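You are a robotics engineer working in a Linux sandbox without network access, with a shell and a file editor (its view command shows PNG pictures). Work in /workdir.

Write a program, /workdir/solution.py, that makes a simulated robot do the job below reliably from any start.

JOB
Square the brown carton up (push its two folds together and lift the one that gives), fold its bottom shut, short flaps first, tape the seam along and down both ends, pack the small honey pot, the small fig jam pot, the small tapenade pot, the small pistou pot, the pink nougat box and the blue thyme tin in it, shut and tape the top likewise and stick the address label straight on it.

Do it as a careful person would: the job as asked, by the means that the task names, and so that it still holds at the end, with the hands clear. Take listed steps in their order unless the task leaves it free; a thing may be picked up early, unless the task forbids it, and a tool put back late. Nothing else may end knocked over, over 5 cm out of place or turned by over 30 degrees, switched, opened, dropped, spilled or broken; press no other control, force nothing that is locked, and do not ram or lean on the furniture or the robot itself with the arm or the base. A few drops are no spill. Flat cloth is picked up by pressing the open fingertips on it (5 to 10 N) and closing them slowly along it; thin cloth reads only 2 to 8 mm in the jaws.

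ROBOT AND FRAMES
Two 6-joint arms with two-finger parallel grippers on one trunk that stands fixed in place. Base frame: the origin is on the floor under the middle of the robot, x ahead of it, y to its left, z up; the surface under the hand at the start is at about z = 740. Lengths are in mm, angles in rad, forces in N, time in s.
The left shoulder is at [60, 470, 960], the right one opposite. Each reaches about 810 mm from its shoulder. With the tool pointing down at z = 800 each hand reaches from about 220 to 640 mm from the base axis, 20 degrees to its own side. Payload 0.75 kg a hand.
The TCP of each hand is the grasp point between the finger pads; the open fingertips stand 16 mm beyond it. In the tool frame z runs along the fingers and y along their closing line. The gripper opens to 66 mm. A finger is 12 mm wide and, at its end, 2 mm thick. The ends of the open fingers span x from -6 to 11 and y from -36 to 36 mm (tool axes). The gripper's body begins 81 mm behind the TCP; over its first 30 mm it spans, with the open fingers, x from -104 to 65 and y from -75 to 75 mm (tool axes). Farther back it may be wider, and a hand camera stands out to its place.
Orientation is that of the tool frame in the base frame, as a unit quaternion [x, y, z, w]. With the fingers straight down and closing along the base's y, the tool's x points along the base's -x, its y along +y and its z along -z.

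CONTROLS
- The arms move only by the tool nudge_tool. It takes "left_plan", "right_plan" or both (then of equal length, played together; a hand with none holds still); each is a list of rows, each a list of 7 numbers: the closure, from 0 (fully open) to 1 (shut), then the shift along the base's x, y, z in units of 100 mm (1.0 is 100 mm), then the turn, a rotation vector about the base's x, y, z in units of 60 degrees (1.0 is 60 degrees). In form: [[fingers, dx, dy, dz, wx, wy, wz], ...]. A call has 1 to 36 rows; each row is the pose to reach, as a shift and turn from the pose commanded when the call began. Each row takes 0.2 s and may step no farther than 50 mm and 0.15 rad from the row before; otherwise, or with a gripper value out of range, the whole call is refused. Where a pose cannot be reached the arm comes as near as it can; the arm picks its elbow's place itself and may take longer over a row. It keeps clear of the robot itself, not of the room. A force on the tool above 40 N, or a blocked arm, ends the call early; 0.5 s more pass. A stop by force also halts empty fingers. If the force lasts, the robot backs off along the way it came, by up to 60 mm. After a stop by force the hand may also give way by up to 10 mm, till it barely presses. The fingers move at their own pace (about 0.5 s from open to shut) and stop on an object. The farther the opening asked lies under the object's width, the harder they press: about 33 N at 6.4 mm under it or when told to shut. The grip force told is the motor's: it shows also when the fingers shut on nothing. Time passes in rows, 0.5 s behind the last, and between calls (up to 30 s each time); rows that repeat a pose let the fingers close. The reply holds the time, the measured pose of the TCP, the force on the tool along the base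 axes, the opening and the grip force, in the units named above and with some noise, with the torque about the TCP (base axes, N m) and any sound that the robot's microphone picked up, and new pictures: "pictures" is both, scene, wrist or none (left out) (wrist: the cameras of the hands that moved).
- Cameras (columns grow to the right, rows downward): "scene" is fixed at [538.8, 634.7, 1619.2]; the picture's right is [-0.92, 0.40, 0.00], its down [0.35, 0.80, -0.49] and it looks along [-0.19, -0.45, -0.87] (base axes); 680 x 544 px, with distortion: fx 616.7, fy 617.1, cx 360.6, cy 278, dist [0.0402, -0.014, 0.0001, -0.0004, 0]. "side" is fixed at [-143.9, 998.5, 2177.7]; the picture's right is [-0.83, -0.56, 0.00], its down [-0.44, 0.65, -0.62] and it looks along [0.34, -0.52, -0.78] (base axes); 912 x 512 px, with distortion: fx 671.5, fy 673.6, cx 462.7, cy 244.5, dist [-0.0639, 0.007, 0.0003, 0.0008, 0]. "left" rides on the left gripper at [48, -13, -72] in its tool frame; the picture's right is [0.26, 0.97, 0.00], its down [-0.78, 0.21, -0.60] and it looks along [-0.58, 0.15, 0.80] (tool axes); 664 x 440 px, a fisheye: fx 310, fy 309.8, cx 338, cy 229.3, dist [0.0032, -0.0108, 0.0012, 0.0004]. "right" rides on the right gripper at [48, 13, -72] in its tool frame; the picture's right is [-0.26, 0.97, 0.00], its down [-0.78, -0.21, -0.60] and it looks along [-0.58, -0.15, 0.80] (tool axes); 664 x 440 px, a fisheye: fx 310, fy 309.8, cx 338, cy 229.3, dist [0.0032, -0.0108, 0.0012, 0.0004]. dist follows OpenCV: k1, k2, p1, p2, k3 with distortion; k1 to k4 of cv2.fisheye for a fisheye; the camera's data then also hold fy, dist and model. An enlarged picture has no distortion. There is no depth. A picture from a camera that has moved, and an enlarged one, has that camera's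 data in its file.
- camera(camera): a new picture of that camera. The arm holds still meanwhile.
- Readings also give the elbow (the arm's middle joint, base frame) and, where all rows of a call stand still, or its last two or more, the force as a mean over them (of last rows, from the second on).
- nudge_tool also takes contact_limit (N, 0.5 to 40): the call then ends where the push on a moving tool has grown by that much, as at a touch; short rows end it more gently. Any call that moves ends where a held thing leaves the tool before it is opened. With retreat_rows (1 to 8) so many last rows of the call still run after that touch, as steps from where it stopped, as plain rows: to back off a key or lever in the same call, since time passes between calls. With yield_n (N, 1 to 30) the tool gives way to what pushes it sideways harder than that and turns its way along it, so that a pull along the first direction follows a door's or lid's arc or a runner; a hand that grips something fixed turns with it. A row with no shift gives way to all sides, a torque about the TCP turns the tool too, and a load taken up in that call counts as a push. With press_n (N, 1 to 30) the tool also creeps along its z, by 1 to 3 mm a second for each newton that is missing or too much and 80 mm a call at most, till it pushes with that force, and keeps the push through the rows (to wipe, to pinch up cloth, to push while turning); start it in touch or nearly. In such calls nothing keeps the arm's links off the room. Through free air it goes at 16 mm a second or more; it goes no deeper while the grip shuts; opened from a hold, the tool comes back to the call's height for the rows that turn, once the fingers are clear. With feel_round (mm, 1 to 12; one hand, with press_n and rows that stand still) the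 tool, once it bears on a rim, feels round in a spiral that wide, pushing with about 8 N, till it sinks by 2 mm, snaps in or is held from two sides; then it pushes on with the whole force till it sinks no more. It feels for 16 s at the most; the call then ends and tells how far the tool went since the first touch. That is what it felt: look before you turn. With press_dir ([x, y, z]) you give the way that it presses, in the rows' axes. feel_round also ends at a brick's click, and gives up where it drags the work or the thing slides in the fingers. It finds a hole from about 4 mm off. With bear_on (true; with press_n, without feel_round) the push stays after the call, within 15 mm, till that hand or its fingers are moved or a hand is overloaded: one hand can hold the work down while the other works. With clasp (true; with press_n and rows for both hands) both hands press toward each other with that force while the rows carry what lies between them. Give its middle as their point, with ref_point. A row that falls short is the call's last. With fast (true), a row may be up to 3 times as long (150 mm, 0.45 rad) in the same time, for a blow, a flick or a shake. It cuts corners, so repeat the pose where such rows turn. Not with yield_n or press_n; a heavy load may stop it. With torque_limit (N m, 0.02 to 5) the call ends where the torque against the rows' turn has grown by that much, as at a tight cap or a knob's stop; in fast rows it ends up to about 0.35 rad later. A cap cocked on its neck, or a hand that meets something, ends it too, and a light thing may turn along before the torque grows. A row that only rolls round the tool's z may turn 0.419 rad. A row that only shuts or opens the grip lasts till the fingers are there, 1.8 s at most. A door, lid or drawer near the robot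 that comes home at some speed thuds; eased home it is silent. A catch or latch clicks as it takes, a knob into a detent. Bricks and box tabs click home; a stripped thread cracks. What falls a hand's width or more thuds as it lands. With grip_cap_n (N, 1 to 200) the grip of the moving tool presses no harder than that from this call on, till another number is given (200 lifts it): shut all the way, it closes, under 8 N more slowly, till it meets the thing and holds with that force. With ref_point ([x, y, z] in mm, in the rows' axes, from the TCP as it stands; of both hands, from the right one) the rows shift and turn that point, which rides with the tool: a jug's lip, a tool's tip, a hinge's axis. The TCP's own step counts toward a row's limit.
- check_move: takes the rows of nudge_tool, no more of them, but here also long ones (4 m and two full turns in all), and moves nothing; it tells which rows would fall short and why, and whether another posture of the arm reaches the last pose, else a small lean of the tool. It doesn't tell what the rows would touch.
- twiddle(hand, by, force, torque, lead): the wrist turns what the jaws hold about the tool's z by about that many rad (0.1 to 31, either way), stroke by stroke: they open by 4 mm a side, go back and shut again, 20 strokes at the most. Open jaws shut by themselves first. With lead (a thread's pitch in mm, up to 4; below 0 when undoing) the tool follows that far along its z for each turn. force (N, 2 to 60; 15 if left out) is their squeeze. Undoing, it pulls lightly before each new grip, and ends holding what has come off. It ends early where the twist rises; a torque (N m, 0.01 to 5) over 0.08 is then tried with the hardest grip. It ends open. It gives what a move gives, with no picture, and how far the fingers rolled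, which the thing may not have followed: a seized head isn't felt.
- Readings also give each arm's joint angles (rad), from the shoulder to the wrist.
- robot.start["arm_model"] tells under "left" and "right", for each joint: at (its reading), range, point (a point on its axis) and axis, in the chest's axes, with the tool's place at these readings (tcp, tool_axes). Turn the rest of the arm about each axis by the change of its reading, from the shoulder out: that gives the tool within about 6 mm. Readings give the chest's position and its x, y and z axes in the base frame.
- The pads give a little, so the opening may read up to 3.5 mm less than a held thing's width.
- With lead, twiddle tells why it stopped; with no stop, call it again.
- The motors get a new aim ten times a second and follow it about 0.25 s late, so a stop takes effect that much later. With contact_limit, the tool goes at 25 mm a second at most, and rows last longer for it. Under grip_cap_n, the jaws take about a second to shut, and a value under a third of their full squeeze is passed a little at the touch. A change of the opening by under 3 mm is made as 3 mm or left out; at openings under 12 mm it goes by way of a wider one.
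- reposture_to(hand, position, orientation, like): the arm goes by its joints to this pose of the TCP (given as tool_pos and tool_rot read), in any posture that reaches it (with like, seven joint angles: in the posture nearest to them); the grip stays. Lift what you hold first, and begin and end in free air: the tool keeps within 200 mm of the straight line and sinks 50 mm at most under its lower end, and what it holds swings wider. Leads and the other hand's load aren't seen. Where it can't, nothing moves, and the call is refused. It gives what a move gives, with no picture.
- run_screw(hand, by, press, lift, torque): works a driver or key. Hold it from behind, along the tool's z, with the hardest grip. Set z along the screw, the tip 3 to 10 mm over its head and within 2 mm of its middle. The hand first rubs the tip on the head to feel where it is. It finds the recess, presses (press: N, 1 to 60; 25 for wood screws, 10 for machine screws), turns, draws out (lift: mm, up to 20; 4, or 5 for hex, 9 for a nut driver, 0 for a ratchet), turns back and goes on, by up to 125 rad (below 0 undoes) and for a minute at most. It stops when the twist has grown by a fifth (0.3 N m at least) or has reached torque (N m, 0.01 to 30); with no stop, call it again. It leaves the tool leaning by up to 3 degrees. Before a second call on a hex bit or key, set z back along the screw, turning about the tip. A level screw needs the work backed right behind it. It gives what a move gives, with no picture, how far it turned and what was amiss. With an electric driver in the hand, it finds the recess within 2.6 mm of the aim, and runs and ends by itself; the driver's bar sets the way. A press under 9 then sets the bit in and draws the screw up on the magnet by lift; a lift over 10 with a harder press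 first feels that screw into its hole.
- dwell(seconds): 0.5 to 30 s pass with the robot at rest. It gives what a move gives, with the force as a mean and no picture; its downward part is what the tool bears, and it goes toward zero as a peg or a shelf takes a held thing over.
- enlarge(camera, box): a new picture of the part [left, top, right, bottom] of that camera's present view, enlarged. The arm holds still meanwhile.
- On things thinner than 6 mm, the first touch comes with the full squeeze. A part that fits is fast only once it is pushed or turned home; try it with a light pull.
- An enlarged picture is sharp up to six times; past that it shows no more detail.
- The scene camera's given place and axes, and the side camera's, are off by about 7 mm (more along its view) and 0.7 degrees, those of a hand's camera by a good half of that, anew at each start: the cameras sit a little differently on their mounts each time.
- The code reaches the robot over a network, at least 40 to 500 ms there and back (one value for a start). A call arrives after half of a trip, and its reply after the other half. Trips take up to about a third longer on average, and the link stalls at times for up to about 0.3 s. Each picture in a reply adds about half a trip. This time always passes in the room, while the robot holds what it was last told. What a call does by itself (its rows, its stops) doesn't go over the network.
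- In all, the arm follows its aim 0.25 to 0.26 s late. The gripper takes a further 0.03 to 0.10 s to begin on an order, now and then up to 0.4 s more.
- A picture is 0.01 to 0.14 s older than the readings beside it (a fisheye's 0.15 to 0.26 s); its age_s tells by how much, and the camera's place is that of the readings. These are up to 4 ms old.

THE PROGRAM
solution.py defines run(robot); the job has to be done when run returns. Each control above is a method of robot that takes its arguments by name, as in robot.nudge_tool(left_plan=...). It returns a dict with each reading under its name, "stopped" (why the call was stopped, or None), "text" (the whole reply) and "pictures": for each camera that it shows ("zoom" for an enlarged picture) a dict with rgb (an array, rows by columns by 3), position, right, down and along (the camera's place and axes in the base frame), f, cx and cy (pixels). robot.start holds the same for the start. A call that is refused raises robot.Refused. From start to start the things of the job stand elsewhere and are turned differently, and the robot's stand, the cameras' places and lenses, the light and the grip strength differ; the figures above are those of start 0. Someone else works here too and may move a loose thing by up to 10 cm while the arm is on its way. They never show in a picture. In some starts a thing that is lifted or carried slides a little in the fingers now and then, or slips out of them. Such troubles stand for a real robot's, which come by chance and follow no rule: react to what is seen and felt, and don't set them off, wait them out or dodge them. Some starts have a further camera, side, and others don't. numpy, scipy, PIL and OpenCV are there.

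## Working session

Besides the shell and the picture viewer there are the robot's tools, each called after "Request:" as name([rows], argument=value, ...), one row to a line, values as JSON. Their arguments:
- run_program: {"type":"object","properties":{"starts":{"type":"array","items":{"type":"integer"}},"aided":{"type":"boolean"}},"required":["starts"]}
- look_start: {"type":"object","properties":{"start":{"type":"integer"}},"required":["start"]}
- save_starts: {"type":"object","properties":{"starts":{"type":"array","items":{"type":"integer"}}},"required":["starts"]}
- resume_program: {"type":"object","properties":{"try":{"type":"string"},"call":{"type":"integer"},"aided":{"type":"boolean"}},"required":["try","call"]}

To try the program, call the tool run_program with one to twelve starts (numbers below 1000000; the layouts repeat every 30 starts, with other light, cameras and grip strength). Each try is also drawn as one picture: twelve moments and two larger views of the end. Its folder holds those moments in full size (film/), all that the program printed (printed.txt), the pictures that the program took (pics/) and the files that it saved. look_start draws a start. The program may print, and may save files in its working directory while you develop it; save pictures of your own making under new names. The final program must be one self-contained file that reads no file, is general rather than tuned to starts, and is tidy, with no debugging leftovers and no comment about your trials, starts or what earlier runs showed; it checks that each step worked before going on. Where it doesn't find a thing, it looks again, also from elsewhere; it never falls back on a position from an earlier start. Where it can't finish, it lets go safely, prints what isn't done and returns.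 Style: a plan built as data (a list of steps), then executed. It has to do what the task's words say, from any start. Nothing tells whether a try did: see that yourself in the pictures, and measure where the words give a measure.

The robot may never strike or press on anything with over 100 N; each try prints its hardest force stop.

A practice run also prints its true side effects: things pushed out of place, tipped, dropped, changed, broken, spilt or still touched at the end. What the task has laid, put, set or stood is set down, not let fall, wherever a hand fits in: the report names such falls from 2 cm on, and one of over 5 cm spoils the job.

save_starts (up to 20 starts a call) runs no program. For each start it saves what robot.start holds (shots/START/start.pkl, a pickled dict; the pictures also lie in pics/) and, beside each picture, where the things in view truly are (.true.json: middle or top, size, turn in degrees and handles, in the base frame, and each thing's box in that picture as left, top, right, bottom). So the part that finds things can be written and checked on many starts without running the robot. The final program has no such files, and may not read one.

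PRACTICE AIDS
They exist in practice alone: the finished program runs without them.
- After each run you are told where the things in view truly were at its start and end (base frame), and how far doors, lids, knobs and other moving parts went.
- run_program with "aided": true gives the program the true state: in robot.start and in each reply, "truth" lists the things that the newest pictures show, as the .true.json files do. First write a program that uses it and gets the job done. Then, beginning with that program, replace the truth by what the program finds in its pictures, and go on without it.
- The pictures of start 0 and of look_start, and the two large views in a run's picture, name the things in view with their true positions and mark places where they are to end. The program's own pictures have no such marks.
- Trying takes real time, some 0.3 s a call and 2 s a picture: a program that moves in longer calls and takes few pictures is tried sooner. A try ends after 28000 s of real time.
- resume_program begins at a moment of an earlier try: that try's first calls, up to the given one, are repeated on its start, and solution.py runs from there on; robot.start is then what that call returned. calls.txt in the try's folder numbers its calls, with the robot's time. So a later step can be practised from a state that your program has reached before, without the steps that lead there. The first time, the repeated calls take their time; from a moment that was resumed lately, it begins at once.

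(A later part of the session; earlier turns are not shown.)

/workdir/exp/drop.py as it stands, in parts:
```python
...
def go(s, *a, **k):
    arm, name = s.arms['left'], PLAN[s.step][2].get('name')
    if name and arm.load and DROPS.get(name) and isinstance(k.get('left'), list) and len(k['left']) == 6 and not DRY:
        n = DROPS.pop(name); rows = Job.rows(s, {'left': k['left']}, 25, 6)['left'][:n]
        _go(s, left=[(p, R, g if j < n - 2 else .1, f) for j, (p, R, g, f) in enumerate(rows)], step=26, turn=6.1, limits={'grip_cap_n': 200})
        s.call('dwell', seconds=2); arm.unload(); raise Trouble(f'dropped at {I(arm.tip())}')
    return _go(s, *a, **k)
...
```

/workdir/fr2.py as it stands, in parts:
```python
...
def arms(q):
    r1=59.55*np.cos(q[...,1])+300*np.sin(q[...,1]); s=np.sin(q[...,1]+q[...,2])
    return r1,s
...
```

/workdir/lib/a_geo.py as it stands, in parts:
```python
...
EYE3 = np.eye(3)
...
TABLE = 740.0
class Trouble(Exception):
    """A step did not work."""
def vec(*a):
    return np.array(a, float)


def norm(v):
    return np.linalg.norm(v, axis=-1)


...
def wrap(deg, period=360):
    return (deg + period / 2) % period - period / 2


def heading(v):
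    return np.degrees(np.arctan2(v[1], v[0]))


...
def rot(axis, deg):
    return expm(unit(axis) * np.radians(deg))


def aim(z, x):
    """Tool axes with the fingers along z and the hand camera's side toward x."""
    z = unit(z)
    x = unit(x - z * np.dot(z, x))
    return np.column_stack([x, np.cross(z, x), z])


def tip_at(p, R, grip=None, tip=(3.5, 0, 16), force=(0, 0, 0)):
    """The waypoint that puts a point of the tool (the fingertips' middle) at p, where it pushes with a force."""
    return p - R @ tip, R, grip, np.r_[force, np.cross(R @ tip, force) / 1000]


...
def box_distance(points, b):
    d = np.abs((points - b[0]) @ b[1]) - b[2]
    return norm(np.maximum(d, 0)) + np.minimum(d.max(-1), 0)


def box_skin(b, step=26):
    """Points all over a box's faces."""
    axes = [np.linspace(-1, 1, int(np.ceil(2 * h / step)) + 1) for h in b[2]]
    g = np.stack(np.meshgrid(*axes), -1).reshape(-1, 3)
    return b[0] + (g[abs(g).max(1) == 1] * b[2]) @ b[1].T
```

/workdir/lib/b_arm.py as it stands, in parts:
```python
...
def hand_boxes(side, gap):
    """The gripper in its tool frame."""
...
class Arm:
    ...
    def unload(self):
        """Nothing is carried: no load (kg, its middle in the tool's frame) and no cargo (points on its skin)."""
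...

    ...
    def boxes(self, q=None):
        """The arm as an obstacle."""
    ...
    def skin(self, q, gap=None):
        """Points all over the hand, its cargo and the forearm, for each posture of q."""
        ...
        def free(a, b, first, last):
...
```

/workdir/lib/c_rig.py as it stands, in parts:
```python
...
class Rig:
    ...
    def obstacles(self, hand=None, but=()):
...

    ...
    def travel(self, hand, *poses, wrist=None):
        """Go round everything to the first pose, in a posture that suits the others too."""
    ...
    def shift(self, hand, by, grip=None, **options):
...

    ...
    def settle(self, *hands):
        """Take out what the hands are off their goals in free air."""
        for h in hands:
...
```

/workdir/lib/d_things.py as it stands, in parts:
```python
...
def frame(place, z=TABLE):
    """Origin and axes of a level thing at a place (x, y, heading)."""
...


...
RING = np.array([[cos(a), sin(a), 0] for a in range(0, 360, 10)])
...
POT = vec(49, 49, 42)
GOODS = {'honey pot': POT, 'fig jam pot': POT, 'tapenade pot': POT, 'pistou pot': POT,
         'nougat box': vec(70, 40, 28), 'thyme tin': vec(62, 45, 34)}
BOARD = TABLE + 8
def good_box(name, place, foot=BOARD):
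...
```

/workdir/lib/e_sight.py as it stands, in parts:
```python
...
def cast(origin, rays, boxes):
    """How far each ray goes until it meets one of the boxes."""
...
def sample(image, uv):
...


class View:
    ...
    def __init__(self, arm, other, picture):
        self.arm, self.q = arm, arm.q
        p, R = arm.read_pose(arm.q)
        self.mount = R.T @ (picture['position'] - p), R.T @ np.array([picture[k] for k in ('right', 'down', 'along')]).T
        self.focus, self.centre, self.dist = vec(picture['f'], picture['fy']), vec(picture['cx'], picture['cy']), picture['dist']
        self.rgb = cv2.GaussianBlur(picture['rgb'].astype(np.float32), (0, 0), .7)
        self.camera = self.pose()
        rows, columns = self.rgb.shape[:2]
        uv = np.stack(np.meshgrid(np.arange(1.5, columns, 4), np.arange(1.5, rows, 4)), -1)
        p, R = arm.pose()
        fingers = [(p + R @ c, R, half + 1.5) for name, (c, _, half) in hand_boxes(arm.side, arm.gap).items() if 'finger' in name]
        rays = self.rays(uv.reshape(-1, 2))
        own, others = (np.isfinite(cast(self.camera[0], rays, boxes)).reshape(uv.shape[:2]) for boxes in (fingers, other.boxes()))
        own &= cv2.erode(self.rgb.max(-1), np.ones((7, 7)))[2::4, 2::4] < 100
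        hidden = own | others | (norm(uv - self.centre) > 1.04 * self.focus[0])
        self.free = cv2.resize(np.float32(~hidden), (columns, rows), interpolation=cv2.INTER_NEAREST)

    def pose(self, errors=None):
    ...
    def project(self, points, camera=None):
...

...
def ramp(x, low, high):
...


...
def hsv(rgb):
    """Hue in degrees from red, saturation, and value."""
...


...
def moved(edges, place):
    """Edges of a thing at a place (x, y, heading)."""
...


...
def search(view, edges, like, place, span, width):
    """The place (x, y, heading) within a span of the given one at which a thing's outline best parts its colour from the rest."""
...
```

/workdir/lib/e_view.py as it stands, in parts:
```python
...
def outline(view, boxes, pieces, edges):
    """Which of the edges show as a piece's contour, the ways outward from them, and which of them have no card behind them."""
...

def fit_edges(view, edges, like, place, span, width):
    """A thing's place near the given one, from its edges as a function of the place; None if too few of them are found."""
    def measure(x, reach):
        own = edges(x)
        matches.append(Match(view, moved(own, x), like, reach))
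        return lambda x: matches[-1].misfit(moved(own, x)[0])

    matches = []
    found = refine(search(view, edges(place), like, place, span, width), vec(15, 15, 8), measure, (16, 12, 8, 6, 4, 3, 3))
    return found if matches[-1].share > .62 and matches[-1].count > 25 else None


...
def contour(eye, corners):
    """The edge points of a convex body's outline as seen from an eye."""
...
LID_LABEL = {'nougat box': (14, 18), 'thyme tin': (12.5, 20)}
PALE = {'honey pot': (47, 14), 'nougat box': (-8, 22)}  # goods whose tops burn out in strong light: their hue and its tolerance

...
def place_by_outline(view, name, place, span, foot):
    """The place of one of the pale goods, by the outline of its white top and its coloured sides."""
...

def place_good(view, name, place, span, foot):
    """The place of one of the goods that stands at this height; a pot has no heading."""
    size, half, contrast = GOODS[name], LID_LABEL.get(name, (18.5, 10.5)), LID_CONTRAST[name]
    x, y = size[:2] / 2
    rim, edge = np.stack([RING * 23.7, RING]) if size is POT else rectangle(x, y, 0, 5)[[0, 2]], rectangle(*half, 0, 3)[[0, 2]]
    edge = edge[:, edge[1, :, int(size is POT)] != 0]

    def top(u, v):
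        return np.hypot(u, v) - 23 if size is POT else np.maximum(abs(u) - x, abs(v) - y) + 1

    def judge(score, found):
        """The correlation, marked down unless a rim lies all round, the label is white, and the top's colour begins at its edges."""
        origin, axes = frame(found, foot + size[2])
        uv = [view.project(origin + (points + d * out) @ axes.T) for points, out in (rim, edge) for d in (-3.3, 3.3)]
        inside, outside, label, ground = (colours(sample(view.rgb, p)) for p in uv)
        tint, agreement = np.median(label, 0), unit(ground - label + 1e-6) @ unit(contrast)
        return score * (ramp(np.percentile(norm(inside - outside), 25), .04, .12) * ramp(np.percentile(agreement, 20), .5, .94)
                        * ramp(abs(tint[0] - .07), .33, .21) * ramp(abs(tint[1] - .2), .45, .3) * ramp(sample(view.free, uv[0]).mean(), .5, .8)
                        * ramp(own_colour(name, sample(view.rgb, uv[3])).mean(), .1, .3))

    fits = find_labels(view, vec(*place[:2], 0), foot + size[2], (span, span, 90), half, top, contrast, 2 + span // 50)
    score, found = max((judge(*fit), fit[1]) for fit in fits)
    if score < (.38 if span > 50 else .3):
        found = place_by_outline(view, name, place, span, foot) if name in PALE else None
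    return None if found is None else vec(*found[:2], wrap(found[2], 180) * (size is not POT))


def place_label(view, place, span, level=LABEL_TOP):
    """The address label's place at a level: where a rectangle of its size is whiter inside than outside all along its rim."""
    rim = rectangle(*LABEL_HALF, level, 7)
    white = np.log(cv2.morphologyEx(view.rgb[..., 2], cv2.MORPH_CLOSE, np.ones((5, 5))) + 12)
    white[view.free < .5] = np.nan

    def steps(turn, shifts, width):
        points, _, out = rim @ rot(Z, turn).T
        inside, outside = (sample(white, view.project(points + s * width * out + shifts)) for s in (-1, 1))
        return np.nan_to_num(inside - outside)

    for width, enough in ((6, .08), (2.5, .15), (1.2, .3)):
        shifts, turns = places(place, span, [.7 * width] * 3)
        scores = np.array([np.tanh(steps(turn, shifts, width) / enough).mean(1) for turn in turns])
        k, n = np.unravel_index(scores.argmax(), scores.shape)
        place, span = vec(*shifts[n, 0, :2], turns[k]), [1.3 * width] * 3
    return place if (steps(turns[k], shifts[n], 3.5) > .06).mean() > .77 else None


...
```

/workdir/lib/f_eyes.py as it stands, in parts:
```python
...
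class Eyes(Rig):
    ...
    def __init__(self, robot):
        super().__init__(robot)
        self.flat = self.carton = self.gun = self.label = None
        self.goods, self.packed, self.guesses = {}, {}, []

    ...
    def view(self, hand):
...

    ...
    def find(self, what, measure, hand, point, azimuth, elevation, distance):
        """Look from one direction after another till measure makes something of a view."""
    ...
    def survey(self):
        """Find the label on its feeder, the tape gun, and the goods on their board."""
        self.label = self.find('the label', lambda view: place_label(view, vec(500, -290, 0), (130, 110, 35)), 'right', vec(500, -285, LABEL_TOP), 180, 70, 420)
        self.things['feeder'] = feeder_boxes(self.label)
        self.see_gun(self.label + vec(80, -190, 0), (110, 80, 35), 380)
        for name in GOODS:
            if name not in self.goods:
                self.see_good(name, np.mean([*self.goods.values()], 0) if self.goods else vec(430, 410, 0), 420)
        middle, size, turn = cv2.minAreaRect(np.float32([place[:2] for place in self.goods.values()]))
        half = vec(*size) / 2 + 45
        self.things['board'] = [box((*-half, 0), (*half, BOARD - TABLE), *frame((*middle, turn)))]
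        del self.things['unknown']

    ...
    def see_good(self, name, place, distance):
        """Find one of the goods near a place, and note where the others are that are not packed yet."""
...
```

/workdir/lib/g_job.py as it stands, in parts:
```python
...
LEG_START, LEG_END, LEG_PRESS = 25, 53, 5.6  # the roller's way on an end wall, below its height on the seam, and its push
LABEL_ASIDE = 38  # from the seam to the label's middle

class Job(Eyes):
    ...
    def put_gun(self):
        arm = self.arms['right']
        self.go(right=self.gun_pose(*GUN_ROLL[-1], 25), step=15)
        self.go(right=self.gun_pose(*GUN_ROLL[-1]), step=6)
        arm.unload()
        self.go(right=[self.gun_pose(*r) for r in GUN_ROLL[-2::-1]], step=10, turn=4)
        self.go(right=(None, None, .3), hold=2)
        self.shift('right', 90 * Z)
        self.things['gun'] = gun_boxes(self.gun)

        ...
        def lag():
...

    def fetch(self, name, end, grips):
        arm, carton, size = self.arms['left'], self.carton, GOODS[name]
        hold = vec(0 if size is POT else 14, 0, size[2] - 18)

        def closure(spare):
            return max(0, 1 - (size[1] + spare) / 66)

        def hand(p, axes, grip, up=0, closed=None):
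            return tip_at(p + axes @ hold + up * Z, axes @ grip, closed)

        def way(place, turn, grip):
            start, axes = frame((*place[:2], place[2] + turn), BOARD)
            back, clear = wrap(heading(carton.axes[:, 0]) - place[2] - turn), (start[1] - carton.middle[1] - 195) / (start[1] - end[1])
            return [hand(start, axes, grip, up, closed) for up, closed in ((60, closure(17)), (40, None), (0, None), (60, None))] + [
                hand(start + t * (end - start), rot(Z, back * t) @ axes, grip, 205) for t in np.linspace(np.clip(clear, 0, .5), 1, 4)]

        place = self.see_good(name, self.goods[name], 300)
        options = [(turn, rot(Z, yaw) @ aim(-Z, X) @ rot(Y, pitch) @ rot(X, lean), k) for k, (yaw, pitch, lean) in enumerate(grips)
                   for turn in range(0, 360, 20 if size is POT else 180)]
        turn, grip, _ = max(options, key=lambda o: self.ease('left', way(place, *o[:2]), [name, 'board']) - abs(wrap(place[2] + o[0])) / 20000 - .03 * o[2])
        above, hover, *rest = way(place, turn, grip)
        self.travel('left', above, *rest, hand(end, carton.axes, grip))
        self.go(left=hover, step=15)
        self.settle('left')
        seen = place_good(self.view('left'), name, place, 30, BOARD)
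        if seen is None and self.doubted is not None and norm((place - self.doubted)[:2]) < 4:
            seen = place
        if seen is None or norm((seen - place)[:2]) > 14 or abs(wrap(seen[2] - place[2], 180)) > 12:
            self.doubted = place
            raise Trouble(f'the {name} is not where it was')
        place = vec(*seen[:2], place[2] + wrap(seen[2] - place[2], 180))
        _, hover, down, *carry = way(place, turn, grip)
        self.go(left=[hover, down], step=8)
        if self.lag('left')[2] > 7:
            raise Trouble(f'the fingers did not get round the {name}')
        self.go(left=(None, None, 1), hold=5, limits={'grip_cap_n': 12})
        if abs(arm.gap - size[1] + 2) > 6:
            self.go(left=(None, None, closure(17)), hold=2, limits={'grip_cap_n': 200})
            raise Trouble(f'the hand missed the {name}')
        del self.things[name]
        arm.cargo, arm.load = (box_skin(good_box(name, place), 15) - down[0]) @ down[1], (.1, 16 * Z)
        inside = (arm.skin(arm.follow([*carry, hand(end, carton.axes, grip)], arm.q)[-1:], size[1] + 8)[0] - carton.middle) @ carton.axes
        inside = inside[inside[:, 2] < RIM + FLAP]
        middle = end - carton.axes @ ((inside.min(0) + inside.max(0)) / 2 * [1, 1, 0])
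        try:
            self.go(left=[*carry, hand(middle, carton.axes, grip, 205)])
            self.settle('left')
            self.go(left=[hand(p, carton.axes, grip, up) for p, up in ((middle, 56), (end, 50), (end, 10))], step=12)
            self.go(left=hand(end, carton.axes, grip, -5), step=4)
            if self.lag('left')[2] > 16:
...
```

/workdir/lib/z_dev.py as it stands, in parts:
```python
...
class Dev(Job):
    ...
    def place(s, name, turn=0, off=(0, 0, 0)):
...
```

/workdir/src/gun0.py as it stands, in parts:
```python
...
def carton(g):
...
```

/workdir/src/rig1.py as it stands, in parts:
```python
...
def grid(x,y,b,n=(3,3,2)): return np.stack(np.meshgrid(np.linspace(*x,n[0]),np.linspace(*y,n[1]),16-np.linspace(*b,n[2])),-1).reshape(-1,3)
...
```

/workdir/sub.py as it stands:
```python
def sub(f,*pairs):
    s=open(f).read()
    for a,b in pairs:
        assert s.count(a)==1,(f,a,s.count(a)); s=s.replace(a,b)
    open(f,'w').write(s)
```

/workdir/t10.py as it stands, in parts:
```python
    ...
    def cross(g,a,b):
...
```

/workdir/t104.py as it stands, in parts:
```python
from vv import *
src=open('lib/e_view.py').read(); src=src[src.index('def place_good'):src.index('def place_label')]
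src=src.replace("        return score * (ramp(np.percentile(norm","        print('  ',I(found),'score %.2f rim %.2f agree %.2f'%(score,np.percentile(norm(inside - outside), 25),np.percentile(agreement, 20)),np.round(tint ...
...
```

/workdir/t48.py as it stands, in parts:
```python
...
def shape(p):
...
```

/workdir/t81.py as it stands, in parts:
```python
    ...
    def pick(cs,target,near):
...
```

View /workdir/v/a.png

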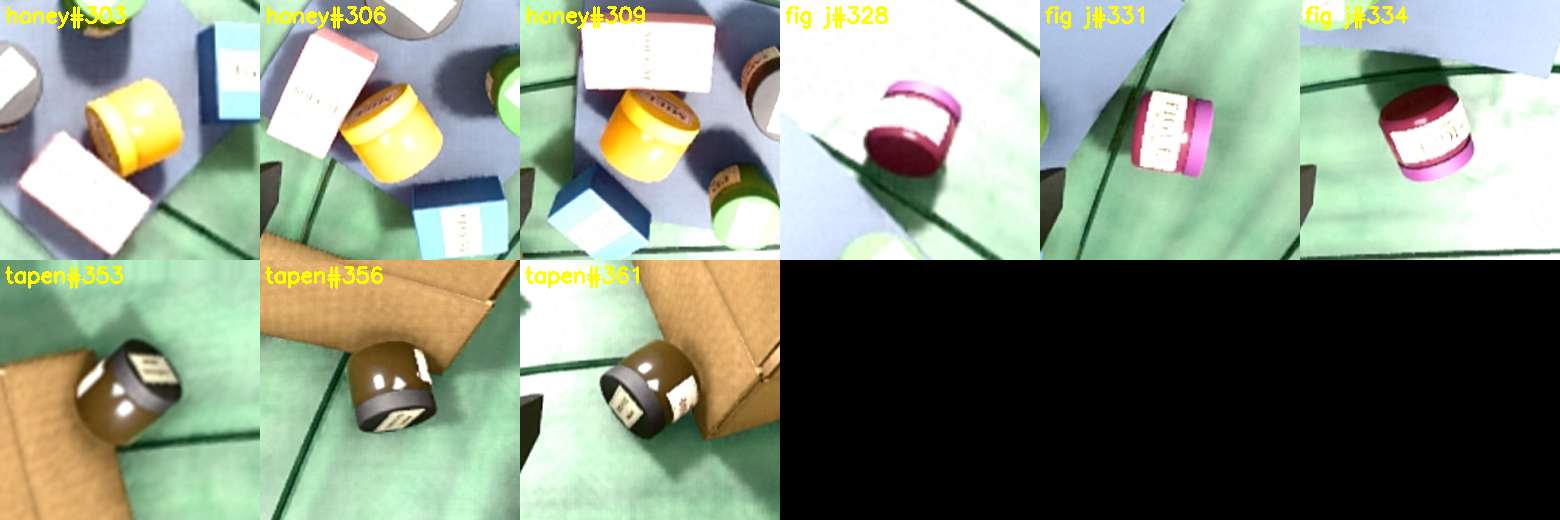

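```bash
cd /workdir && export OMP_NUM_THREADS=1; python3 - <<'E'
from sub import sub
s=open('lib/e_view.py').read()
a=s.index("PALE = {"); b=s.index("def place_good(")
s=s[:a]+'''PALE = ('honey pot', 'nougat box')  # their tops burn out in strong light
# Each one's hue, the tolerance on it, and its least saturation and its greatest value.
BODY_COLOUR = {'honey pot': (47, 14, .07, 255), 'fig jam pot': (-38, 28, .15, 255), 'tapenade pot': (20, 45, 0, 120),
               'pistou pot': (100, 24, .2, 255), 'nougat box': (-8, 22, .07, 255), 'thyme tin': (-152, 25, .33, 255)}


def own_colour(name, rgb):
    (hue, saturation, value), (middle, tolerance, least, most) = hsv(rgb), BODY_COLOUR[name]
    return ramp(saturation * (abs(wrap(hue - middle)) - tolerance), 3, 0) * ramp(saturation - least, -.04, 0) * ramp(value - most, 30, 0)


def place_body(view, name, place, span, foot, attitudes):
    """The middle and the axes of one of the goods, by its outline. It rests at this height in one of these attitudes."""
    size = GOODS[name]
    rim = RING[::3] * size / 2 if size is POT else np.array([(x, y, 0) for x in (-.5, .5) for y in (-.5, .5)]) * size
    corners = np.vstack([rim - size * Z / 2, rim + size * Z / 2])

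    def like(rgb):
        white = ramp(rgb[..., 0] - rgb.max(-1), -14, -5) * ramp(rgb.min(-1) / (rgb.max(-1) + 30), .55, .75)
        return np.maximum(own_colour(name, rgb), .7 * white)

    def edges(points):
        return lambda x: contour((view.camera[0] - frame(x, 0)[0]) @ rot(Z, x[2]), points)

    def fit(attitude, turn):
        height = foot + abs(attitude[2]) @ size / 2
        body = edges(corners @ attitude.T + height * Z)
        share, found = match_edges(view, body, like, rough + turn * Z, (12, 12, 8), 5)
        points, _, out = moved(body(found), found)
        coloured = own_colour(name, sample(view.rgb, view.project(points - 2.5 * out))).mean() > .2
        return share * (coloured or span < 50), vec(*found[:2], height), rot(Z, found[2]) @ attitude

    rough = vec(*place[:2], 0)
    ball = 24 * RING[::3] @ aim(view.camera[0] - rough - foot * Z, X + Y).T + (foot + 20) * Z
    rough = search(view, edges(ball)(rough), like, rough, (span, span, 0), 10)
    share, *pose = max((fit(attitude, turn) for attitude in attitudes for turn in range(0, 180, 180 if size is POT and attitude is EYE3 else 20)),
                       key=lambda option: option[0])
    return pose if share > .62 else None


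def place_burnt(view, name, place, span, foot):
    """The place of one of the goods that stands upright, in light that leaves its top plain white."""
    pose = place_body(view, name, place, span, foot, [EYE3])
    if pose is None or np.median(hsv(sample(view.rgb, view.project(pose[0] + GOODS[name] * Z / 2 + 8 * RING)))[1]) > .2:
        return None
    return vec(*pose[0][:2], heading(pose[1][:, 0]))


'''+s[b:]
s+=''
open('lib/e_view.py','w').write(s)
sub('lib/e_view.py',
("""def fit_edges(view, edges, like, place, span, width):
    \"\"\"A thing's place near the given one, from its edges as a function of the place; None if too few of them are found.\"\"\"
""","""def match_edges(view, edges, like, place, span, width):
    \"\"\"The share of a thing's edges that is found, and its place near the given one. The edges are a function of the place.\"\"\"
"""),
("""    return found if matches[-1].share > .62 and matches[-1].count > 25 else None
""","""    return matches[-1].share * (matches[-1].count > 25), found


def fit_edges(*args):
    share, found = match_edges(*args)
    return found if share > .62 else None
"""),
("* ramp(own_colour(name, sample(view.rgb, uv[3])).mean(), .1, .3))","* (name not in PALE or own_colour(name, sample(view.rgb, uv[3])).mean() > .2))"),
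("place_by_outline(view, name, place, span, foot) if","place_burnt(view, name, place, span, foot) if"),
("def place_label(view",'''def place_fallen(view, name, place, span, foot, lid):
    """The middle and the axes of one of the goods that may lie any way up. On its side, its top is taken to face toward lid."""
    pose = place_body(view, name, place, span, foot, [EYE3, rot(Y, 90), rot(X, 90)][:2 if GOODS[name] is POT else 3])
    if pose is None:
        return None
    middle, axes = pose
    if axes[2, 2] > .5:
        lid = -Z if place_good(view, name, middle, 30, foot) is None else Z
    return middle, axes @ rot(Y, 180 * (axes[:, 2] @ lid < 0))


def place_label(view'''))
sub('lib/e_sight.py',
("""        rows, columns = self.rgb.shape[:2]
        uv = np.stack(np.meshgrid(np.arange(1.5, columns, 4), np.arange(1.5, rows, 4)), -1)
        p, R = arm.pose()
        fingers = [(p + R @ c, R, half + 1.5) for name, (c, _, half) in hand_boxes(arm.side, arm.gap).items() if 'finger' in name]
        rays = self.rays(uv.reshape(-1, 2))
        own, others = (np.isfinite(cast(self.camera[0], rays, boxes)).reshape(uv.shape[:2]) for boxes in (fingers, other.boxes()))
        own &= cv2.erode(self.rgb.max(-1), np.ones((7, 7)))[2::4, 2::4] < 100
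        hidden = own | others | (norm(uv - self.centre) > 1.04 * self.focus[0])
        self.free = cv2.resize(np.float32(~hidden), (columns, rows), interpolation=cv2.INTER_NEAREST)
""","""        self.free = np.ones(self.rgb.shape[:2], np.float32)
        self.grid = np.stack(np.meshgrid(*[np.arange(1.5, n, 4) for n in self.free.shape[::-1]]), -1)
        p, R = arm.pose()
        fingers = [(p + R @ c, R, half + 1.5) for name, (c, _, half) in hand_boxes(arm.side, arm.gap).items() if 'finger' in name]
        own = self.covered(fingers) & (cv2.erode(self.rgb.max(-1), np.ones((7, 7)))[2::4, 2::4] < 100)
        self.hide(own | self.covered(other.boxes()) | (norm(self.grid - self.centre) > 1.04 * self.focus[0]))

    def covered(self, boxes):
        \"\"\"Which points of the picture's grid show one of these boxes.\"\"\"
        return np.isfinite(cast(self.camera[0], self.rays(self.grid.reshape(-1, 2)), boxes)).reshape(self.grid.shape[:2])

    def hide(self, points):
        self.free = self.free * cv2.resize(np.float32(~points), self.free.shape[::-1], interpolation=cv2.INTER_NEAREST)
"""))
sub('lib/f_eyes.py',
("self.goods, self.packed, self.guesses = {}, {}, []","self.goods, self.packed, self.spots, self.guesses = {}, {}, [], []"),
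("        middle, size, turn = cv2.minAreaRect(np.float32([place[:2] for place in self.goods.values()]))\n","        self.spots = [place[:2] for place in self.goods.values()]\n        middle, size, turn = cv2.minAreaRect(np.float32(self.spots))\n"))
open('lib/f_eyes.py','a').write('''
    def see_fallen(self, name, lid):
        """Find one of the goods anywhere on its side of the table and any way up, from afar and then from close by."""
        def seen(place, span, distance):
            def measure(view):
                view.hide(view.covered(self.obstacles(but=('table', 'board', 'card', name))))
                return place_fallen(view, name, place, span, foot, lid)

            foot = BOARD if box_distance(vec(*place[:2], BOARD - 1), self.things['board'][0]) < 0 else TABLE
            return self.find(f'the {name}', measure, 'left', vec(*place[:2], foot + 20), 150, 70, distance)

        return seen(seen(vec(430, 360), 280, 440)[0], 30, 240)
''')
sub('lib/g_job.py',
("""    def fetch(self, name, end, grips):
""",'''    def grasp(self, name, width, skin):
        """Shut the left hand gently on one of the goods, which has this width between the fingers and these points on its skin."""
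        arm = self.arms['left']
        if self.lag('left')[2] > 7:
            raise Trouble(f'the fingers did not get round the {name}')
        self.go(left=(None, None, 1), hold=5, limits={'grip_cap_n': 12})
        if abs(arm.gap - width + 2) > 6:
            self.release(width + 17)
            raise Trouble(f'the hand missed the {name}')
        self.things.pop(name, None)
        arm.cargo, arm.load = (skin - arm.goal[0]) @ arm.goal[1], (.1, 16 * Z)

    def release(self, gap):
        self.arms['left'].unload()
        self.go(left=(None, None, max(0, 1 - gap / 66)), hold=3, limits={'grip_cap_n': 200})

    def turn_over(self, name, lid):
        """Move one of the goods from where it lies to a free spot of the board, with a quarter turn toward upright if there
        is room for that. Takes the way that its top is thought to face, and gives the way it faces then."""
        size, (middle, lying), picks = GOODS[name], self.see_fallen(name, lid), []

        def hand(p, R, closed=0):
            return [tip_at(p + 8 * R[:, 2] + up * Z, R, closed) for up in (75, 0)]

        def ease(p, R):
            return self.ease('left', hand(p, R), [name, 'board'])

        for turn, k, side in product(range(0, 180, 20) if size is POT and abs(lying[2, 2]) > .5 else [0], range(3), (1, -1)):
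            axes = rot(Z, turn) @ lying
            for pitches in TURNING_PITCHES * int(size[k] < 50 and abs(axes[2, k]) < .5):
                before, after = (aim(-Z, side * np.cross(axes[:, k], Z)) @ rot(Y, pitch) for pitch in pitches)
                turned = after @ before.T @ axes
                picks.append((ease(middle, before) + .06 * turned[2, 2] - .03 * abs(turned[2, 1]), before, after, turned, size[k]))
        _, before, after, turned, width = max(picks, key=lambda pick: pick[0])
        above, down = hand(middle, before, None)
        self.travel('left', *hand(middle, before))
        self.settle('left')
        self.go(left=down, step=8)
        self.grasp(name, width, box_skin((middle, lying, .45 * size), 15))
        puts = [(vec(*spot, BOARD + abs(turned[2]) @ size / 2 - 3), rot(Z, yaw)) for spot in self.spots for yaw in range(0, 360, 30)]
        end, yaw = max(puts, key=lambda put: ease(put[0], put[1] @ after) + (turned[2, 2] < .5) * ease(put[0] + 5 * Z, put[1] @ before) / 4)
        try:
            self.go(left=above, step=15)
            self.travel('left', *hand(end, yaw @ after, 1))
            self.settle('left')
            self.go(left=hand(end, yaw @ after, None)[1], step=8)
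        except Trouble:
            if self.arms['left'].load:
                self.go(left=[above, down], step=15)
            raise
        finally:
            self.release(66)
        self.shift('left', 75 * Z, step=15)
        self.goods[name], self.things[name] = end * [1, 1, 0], [(end, yaw @ turned, size / 2)]
        return yaw @ turned[:, 2]

    def stand_up(self, name):
        """The place of one of the goods. If it is not seen standing where it was, it is sought and turned till it stands."""
        lid = Z
        for _ in range(6):
            if lid[2] > .5:
                with suppress(Trouble):
                    return self.see_good(name, self.goods[name], 300)
            lid = self.turn_over(name, lid)
        raise Trouble(f'the {name} does not stand up')

    def fetch(self, name, end, grips):
'''),
("        place = self.see_good(name, self.goods[name], 300)\n        options","        place = self.stand_up(name)\n        options"),
("""        self.travel('left', above, *rest, hand(end, carton.axes, grip))
""","""        if self.ease('left', [above, rest[0]], [name, 'board']) < -.16:
            self.turn_over(name, Z)
            raise Trouble(f'the {name} stood too near other things')
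        self.travel('left', above, *rest, hand(end, carton.axes, grip))
"""),
("""        if self.lag('left')[2] > 7:
            raise Trouble(f'the fingers did not get round the {name}')
        self.go(left=(None, None, 1), hold=5, limits={'grip_cap_n': 12})
        if abs(arm.gap - size[1] + 2) > 6:
            self.go(left=(None, None, closure(17)), hold=2, limits={'grip_cap_n': 200})
            raise Trouble(f'the hand missed the {name}')
        del self.things[name]
        arm.cargo, arm.load = (box_skin(good_box(name, place), 15) - down[0]) @ down[1], (.1, 16 * Z)
""","""        self.grasp(name, size[1], box_skin(good_box(name, place), 15))
"""),
("""            arm.unload()
            self.go(left=(None, None, closure(12)), hold=3, limits={'grip_cap_n': 200})
            raise
""","""            self.release(size[1] + 12)
            raise
"""),
("LABEL_ASIDE = 38 ","TURNING_PITCHES = [(41, -49), (-49, 41), (41, 41), (-49, -49), (20, 20), (0, 0), (-25, -25)]  # of a hand that takes a thing up and sets it down\nLABEL_ASIDE = 38 "))
E
head -16 lib/a_geo.py; sed -n 17,54p lib/a_geo.py
```

```text
"""Squares, folds, tapes, packs and labels a carton with two soft arms.

The hands' cameras first use the flat carton to calibrate the arms. The steps in PLAN then run in order; each one looks
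before it acts, checks its result, and is tried again if it fails.
"""
import copy
from itertools import product

import cv2
import numpy as np
from scipy.optimize import least_squares
from scipy.sparse.csgraph import dijkstra
from scipy.spatial.transform import Rotation

# ---------------------------------------------------------------- geometry (mm, degrees)

X, Y, Z = np.eye(3)
EYE3 = np.eye(3)
HANDS = ('left', 'right')
SIDE = {'left': 1, 'right': -1}
OTHER = {'left': 'right', 'right': 'left'}
TABLE = 740.0


class Trouble(Exception):
    """A step did not work."""


def vec(*a):
    return np.array(a, float)


def norm(v):
    return np.linalg.norm(v, axis=-1)


def unit(v):
    return np.asarray(v, float) / norm(v)[..., None]


def sin(deg):
    return np.sin(np.radians(deg))


def cos(deg):
    return np.cos(np.radians(deg))


def wrap(deg, period=360):
    return (deg + period / 2) % period - period / 2


def heading(v):
    return np.degrees(np.arctan2(v[1], v[0]))
```

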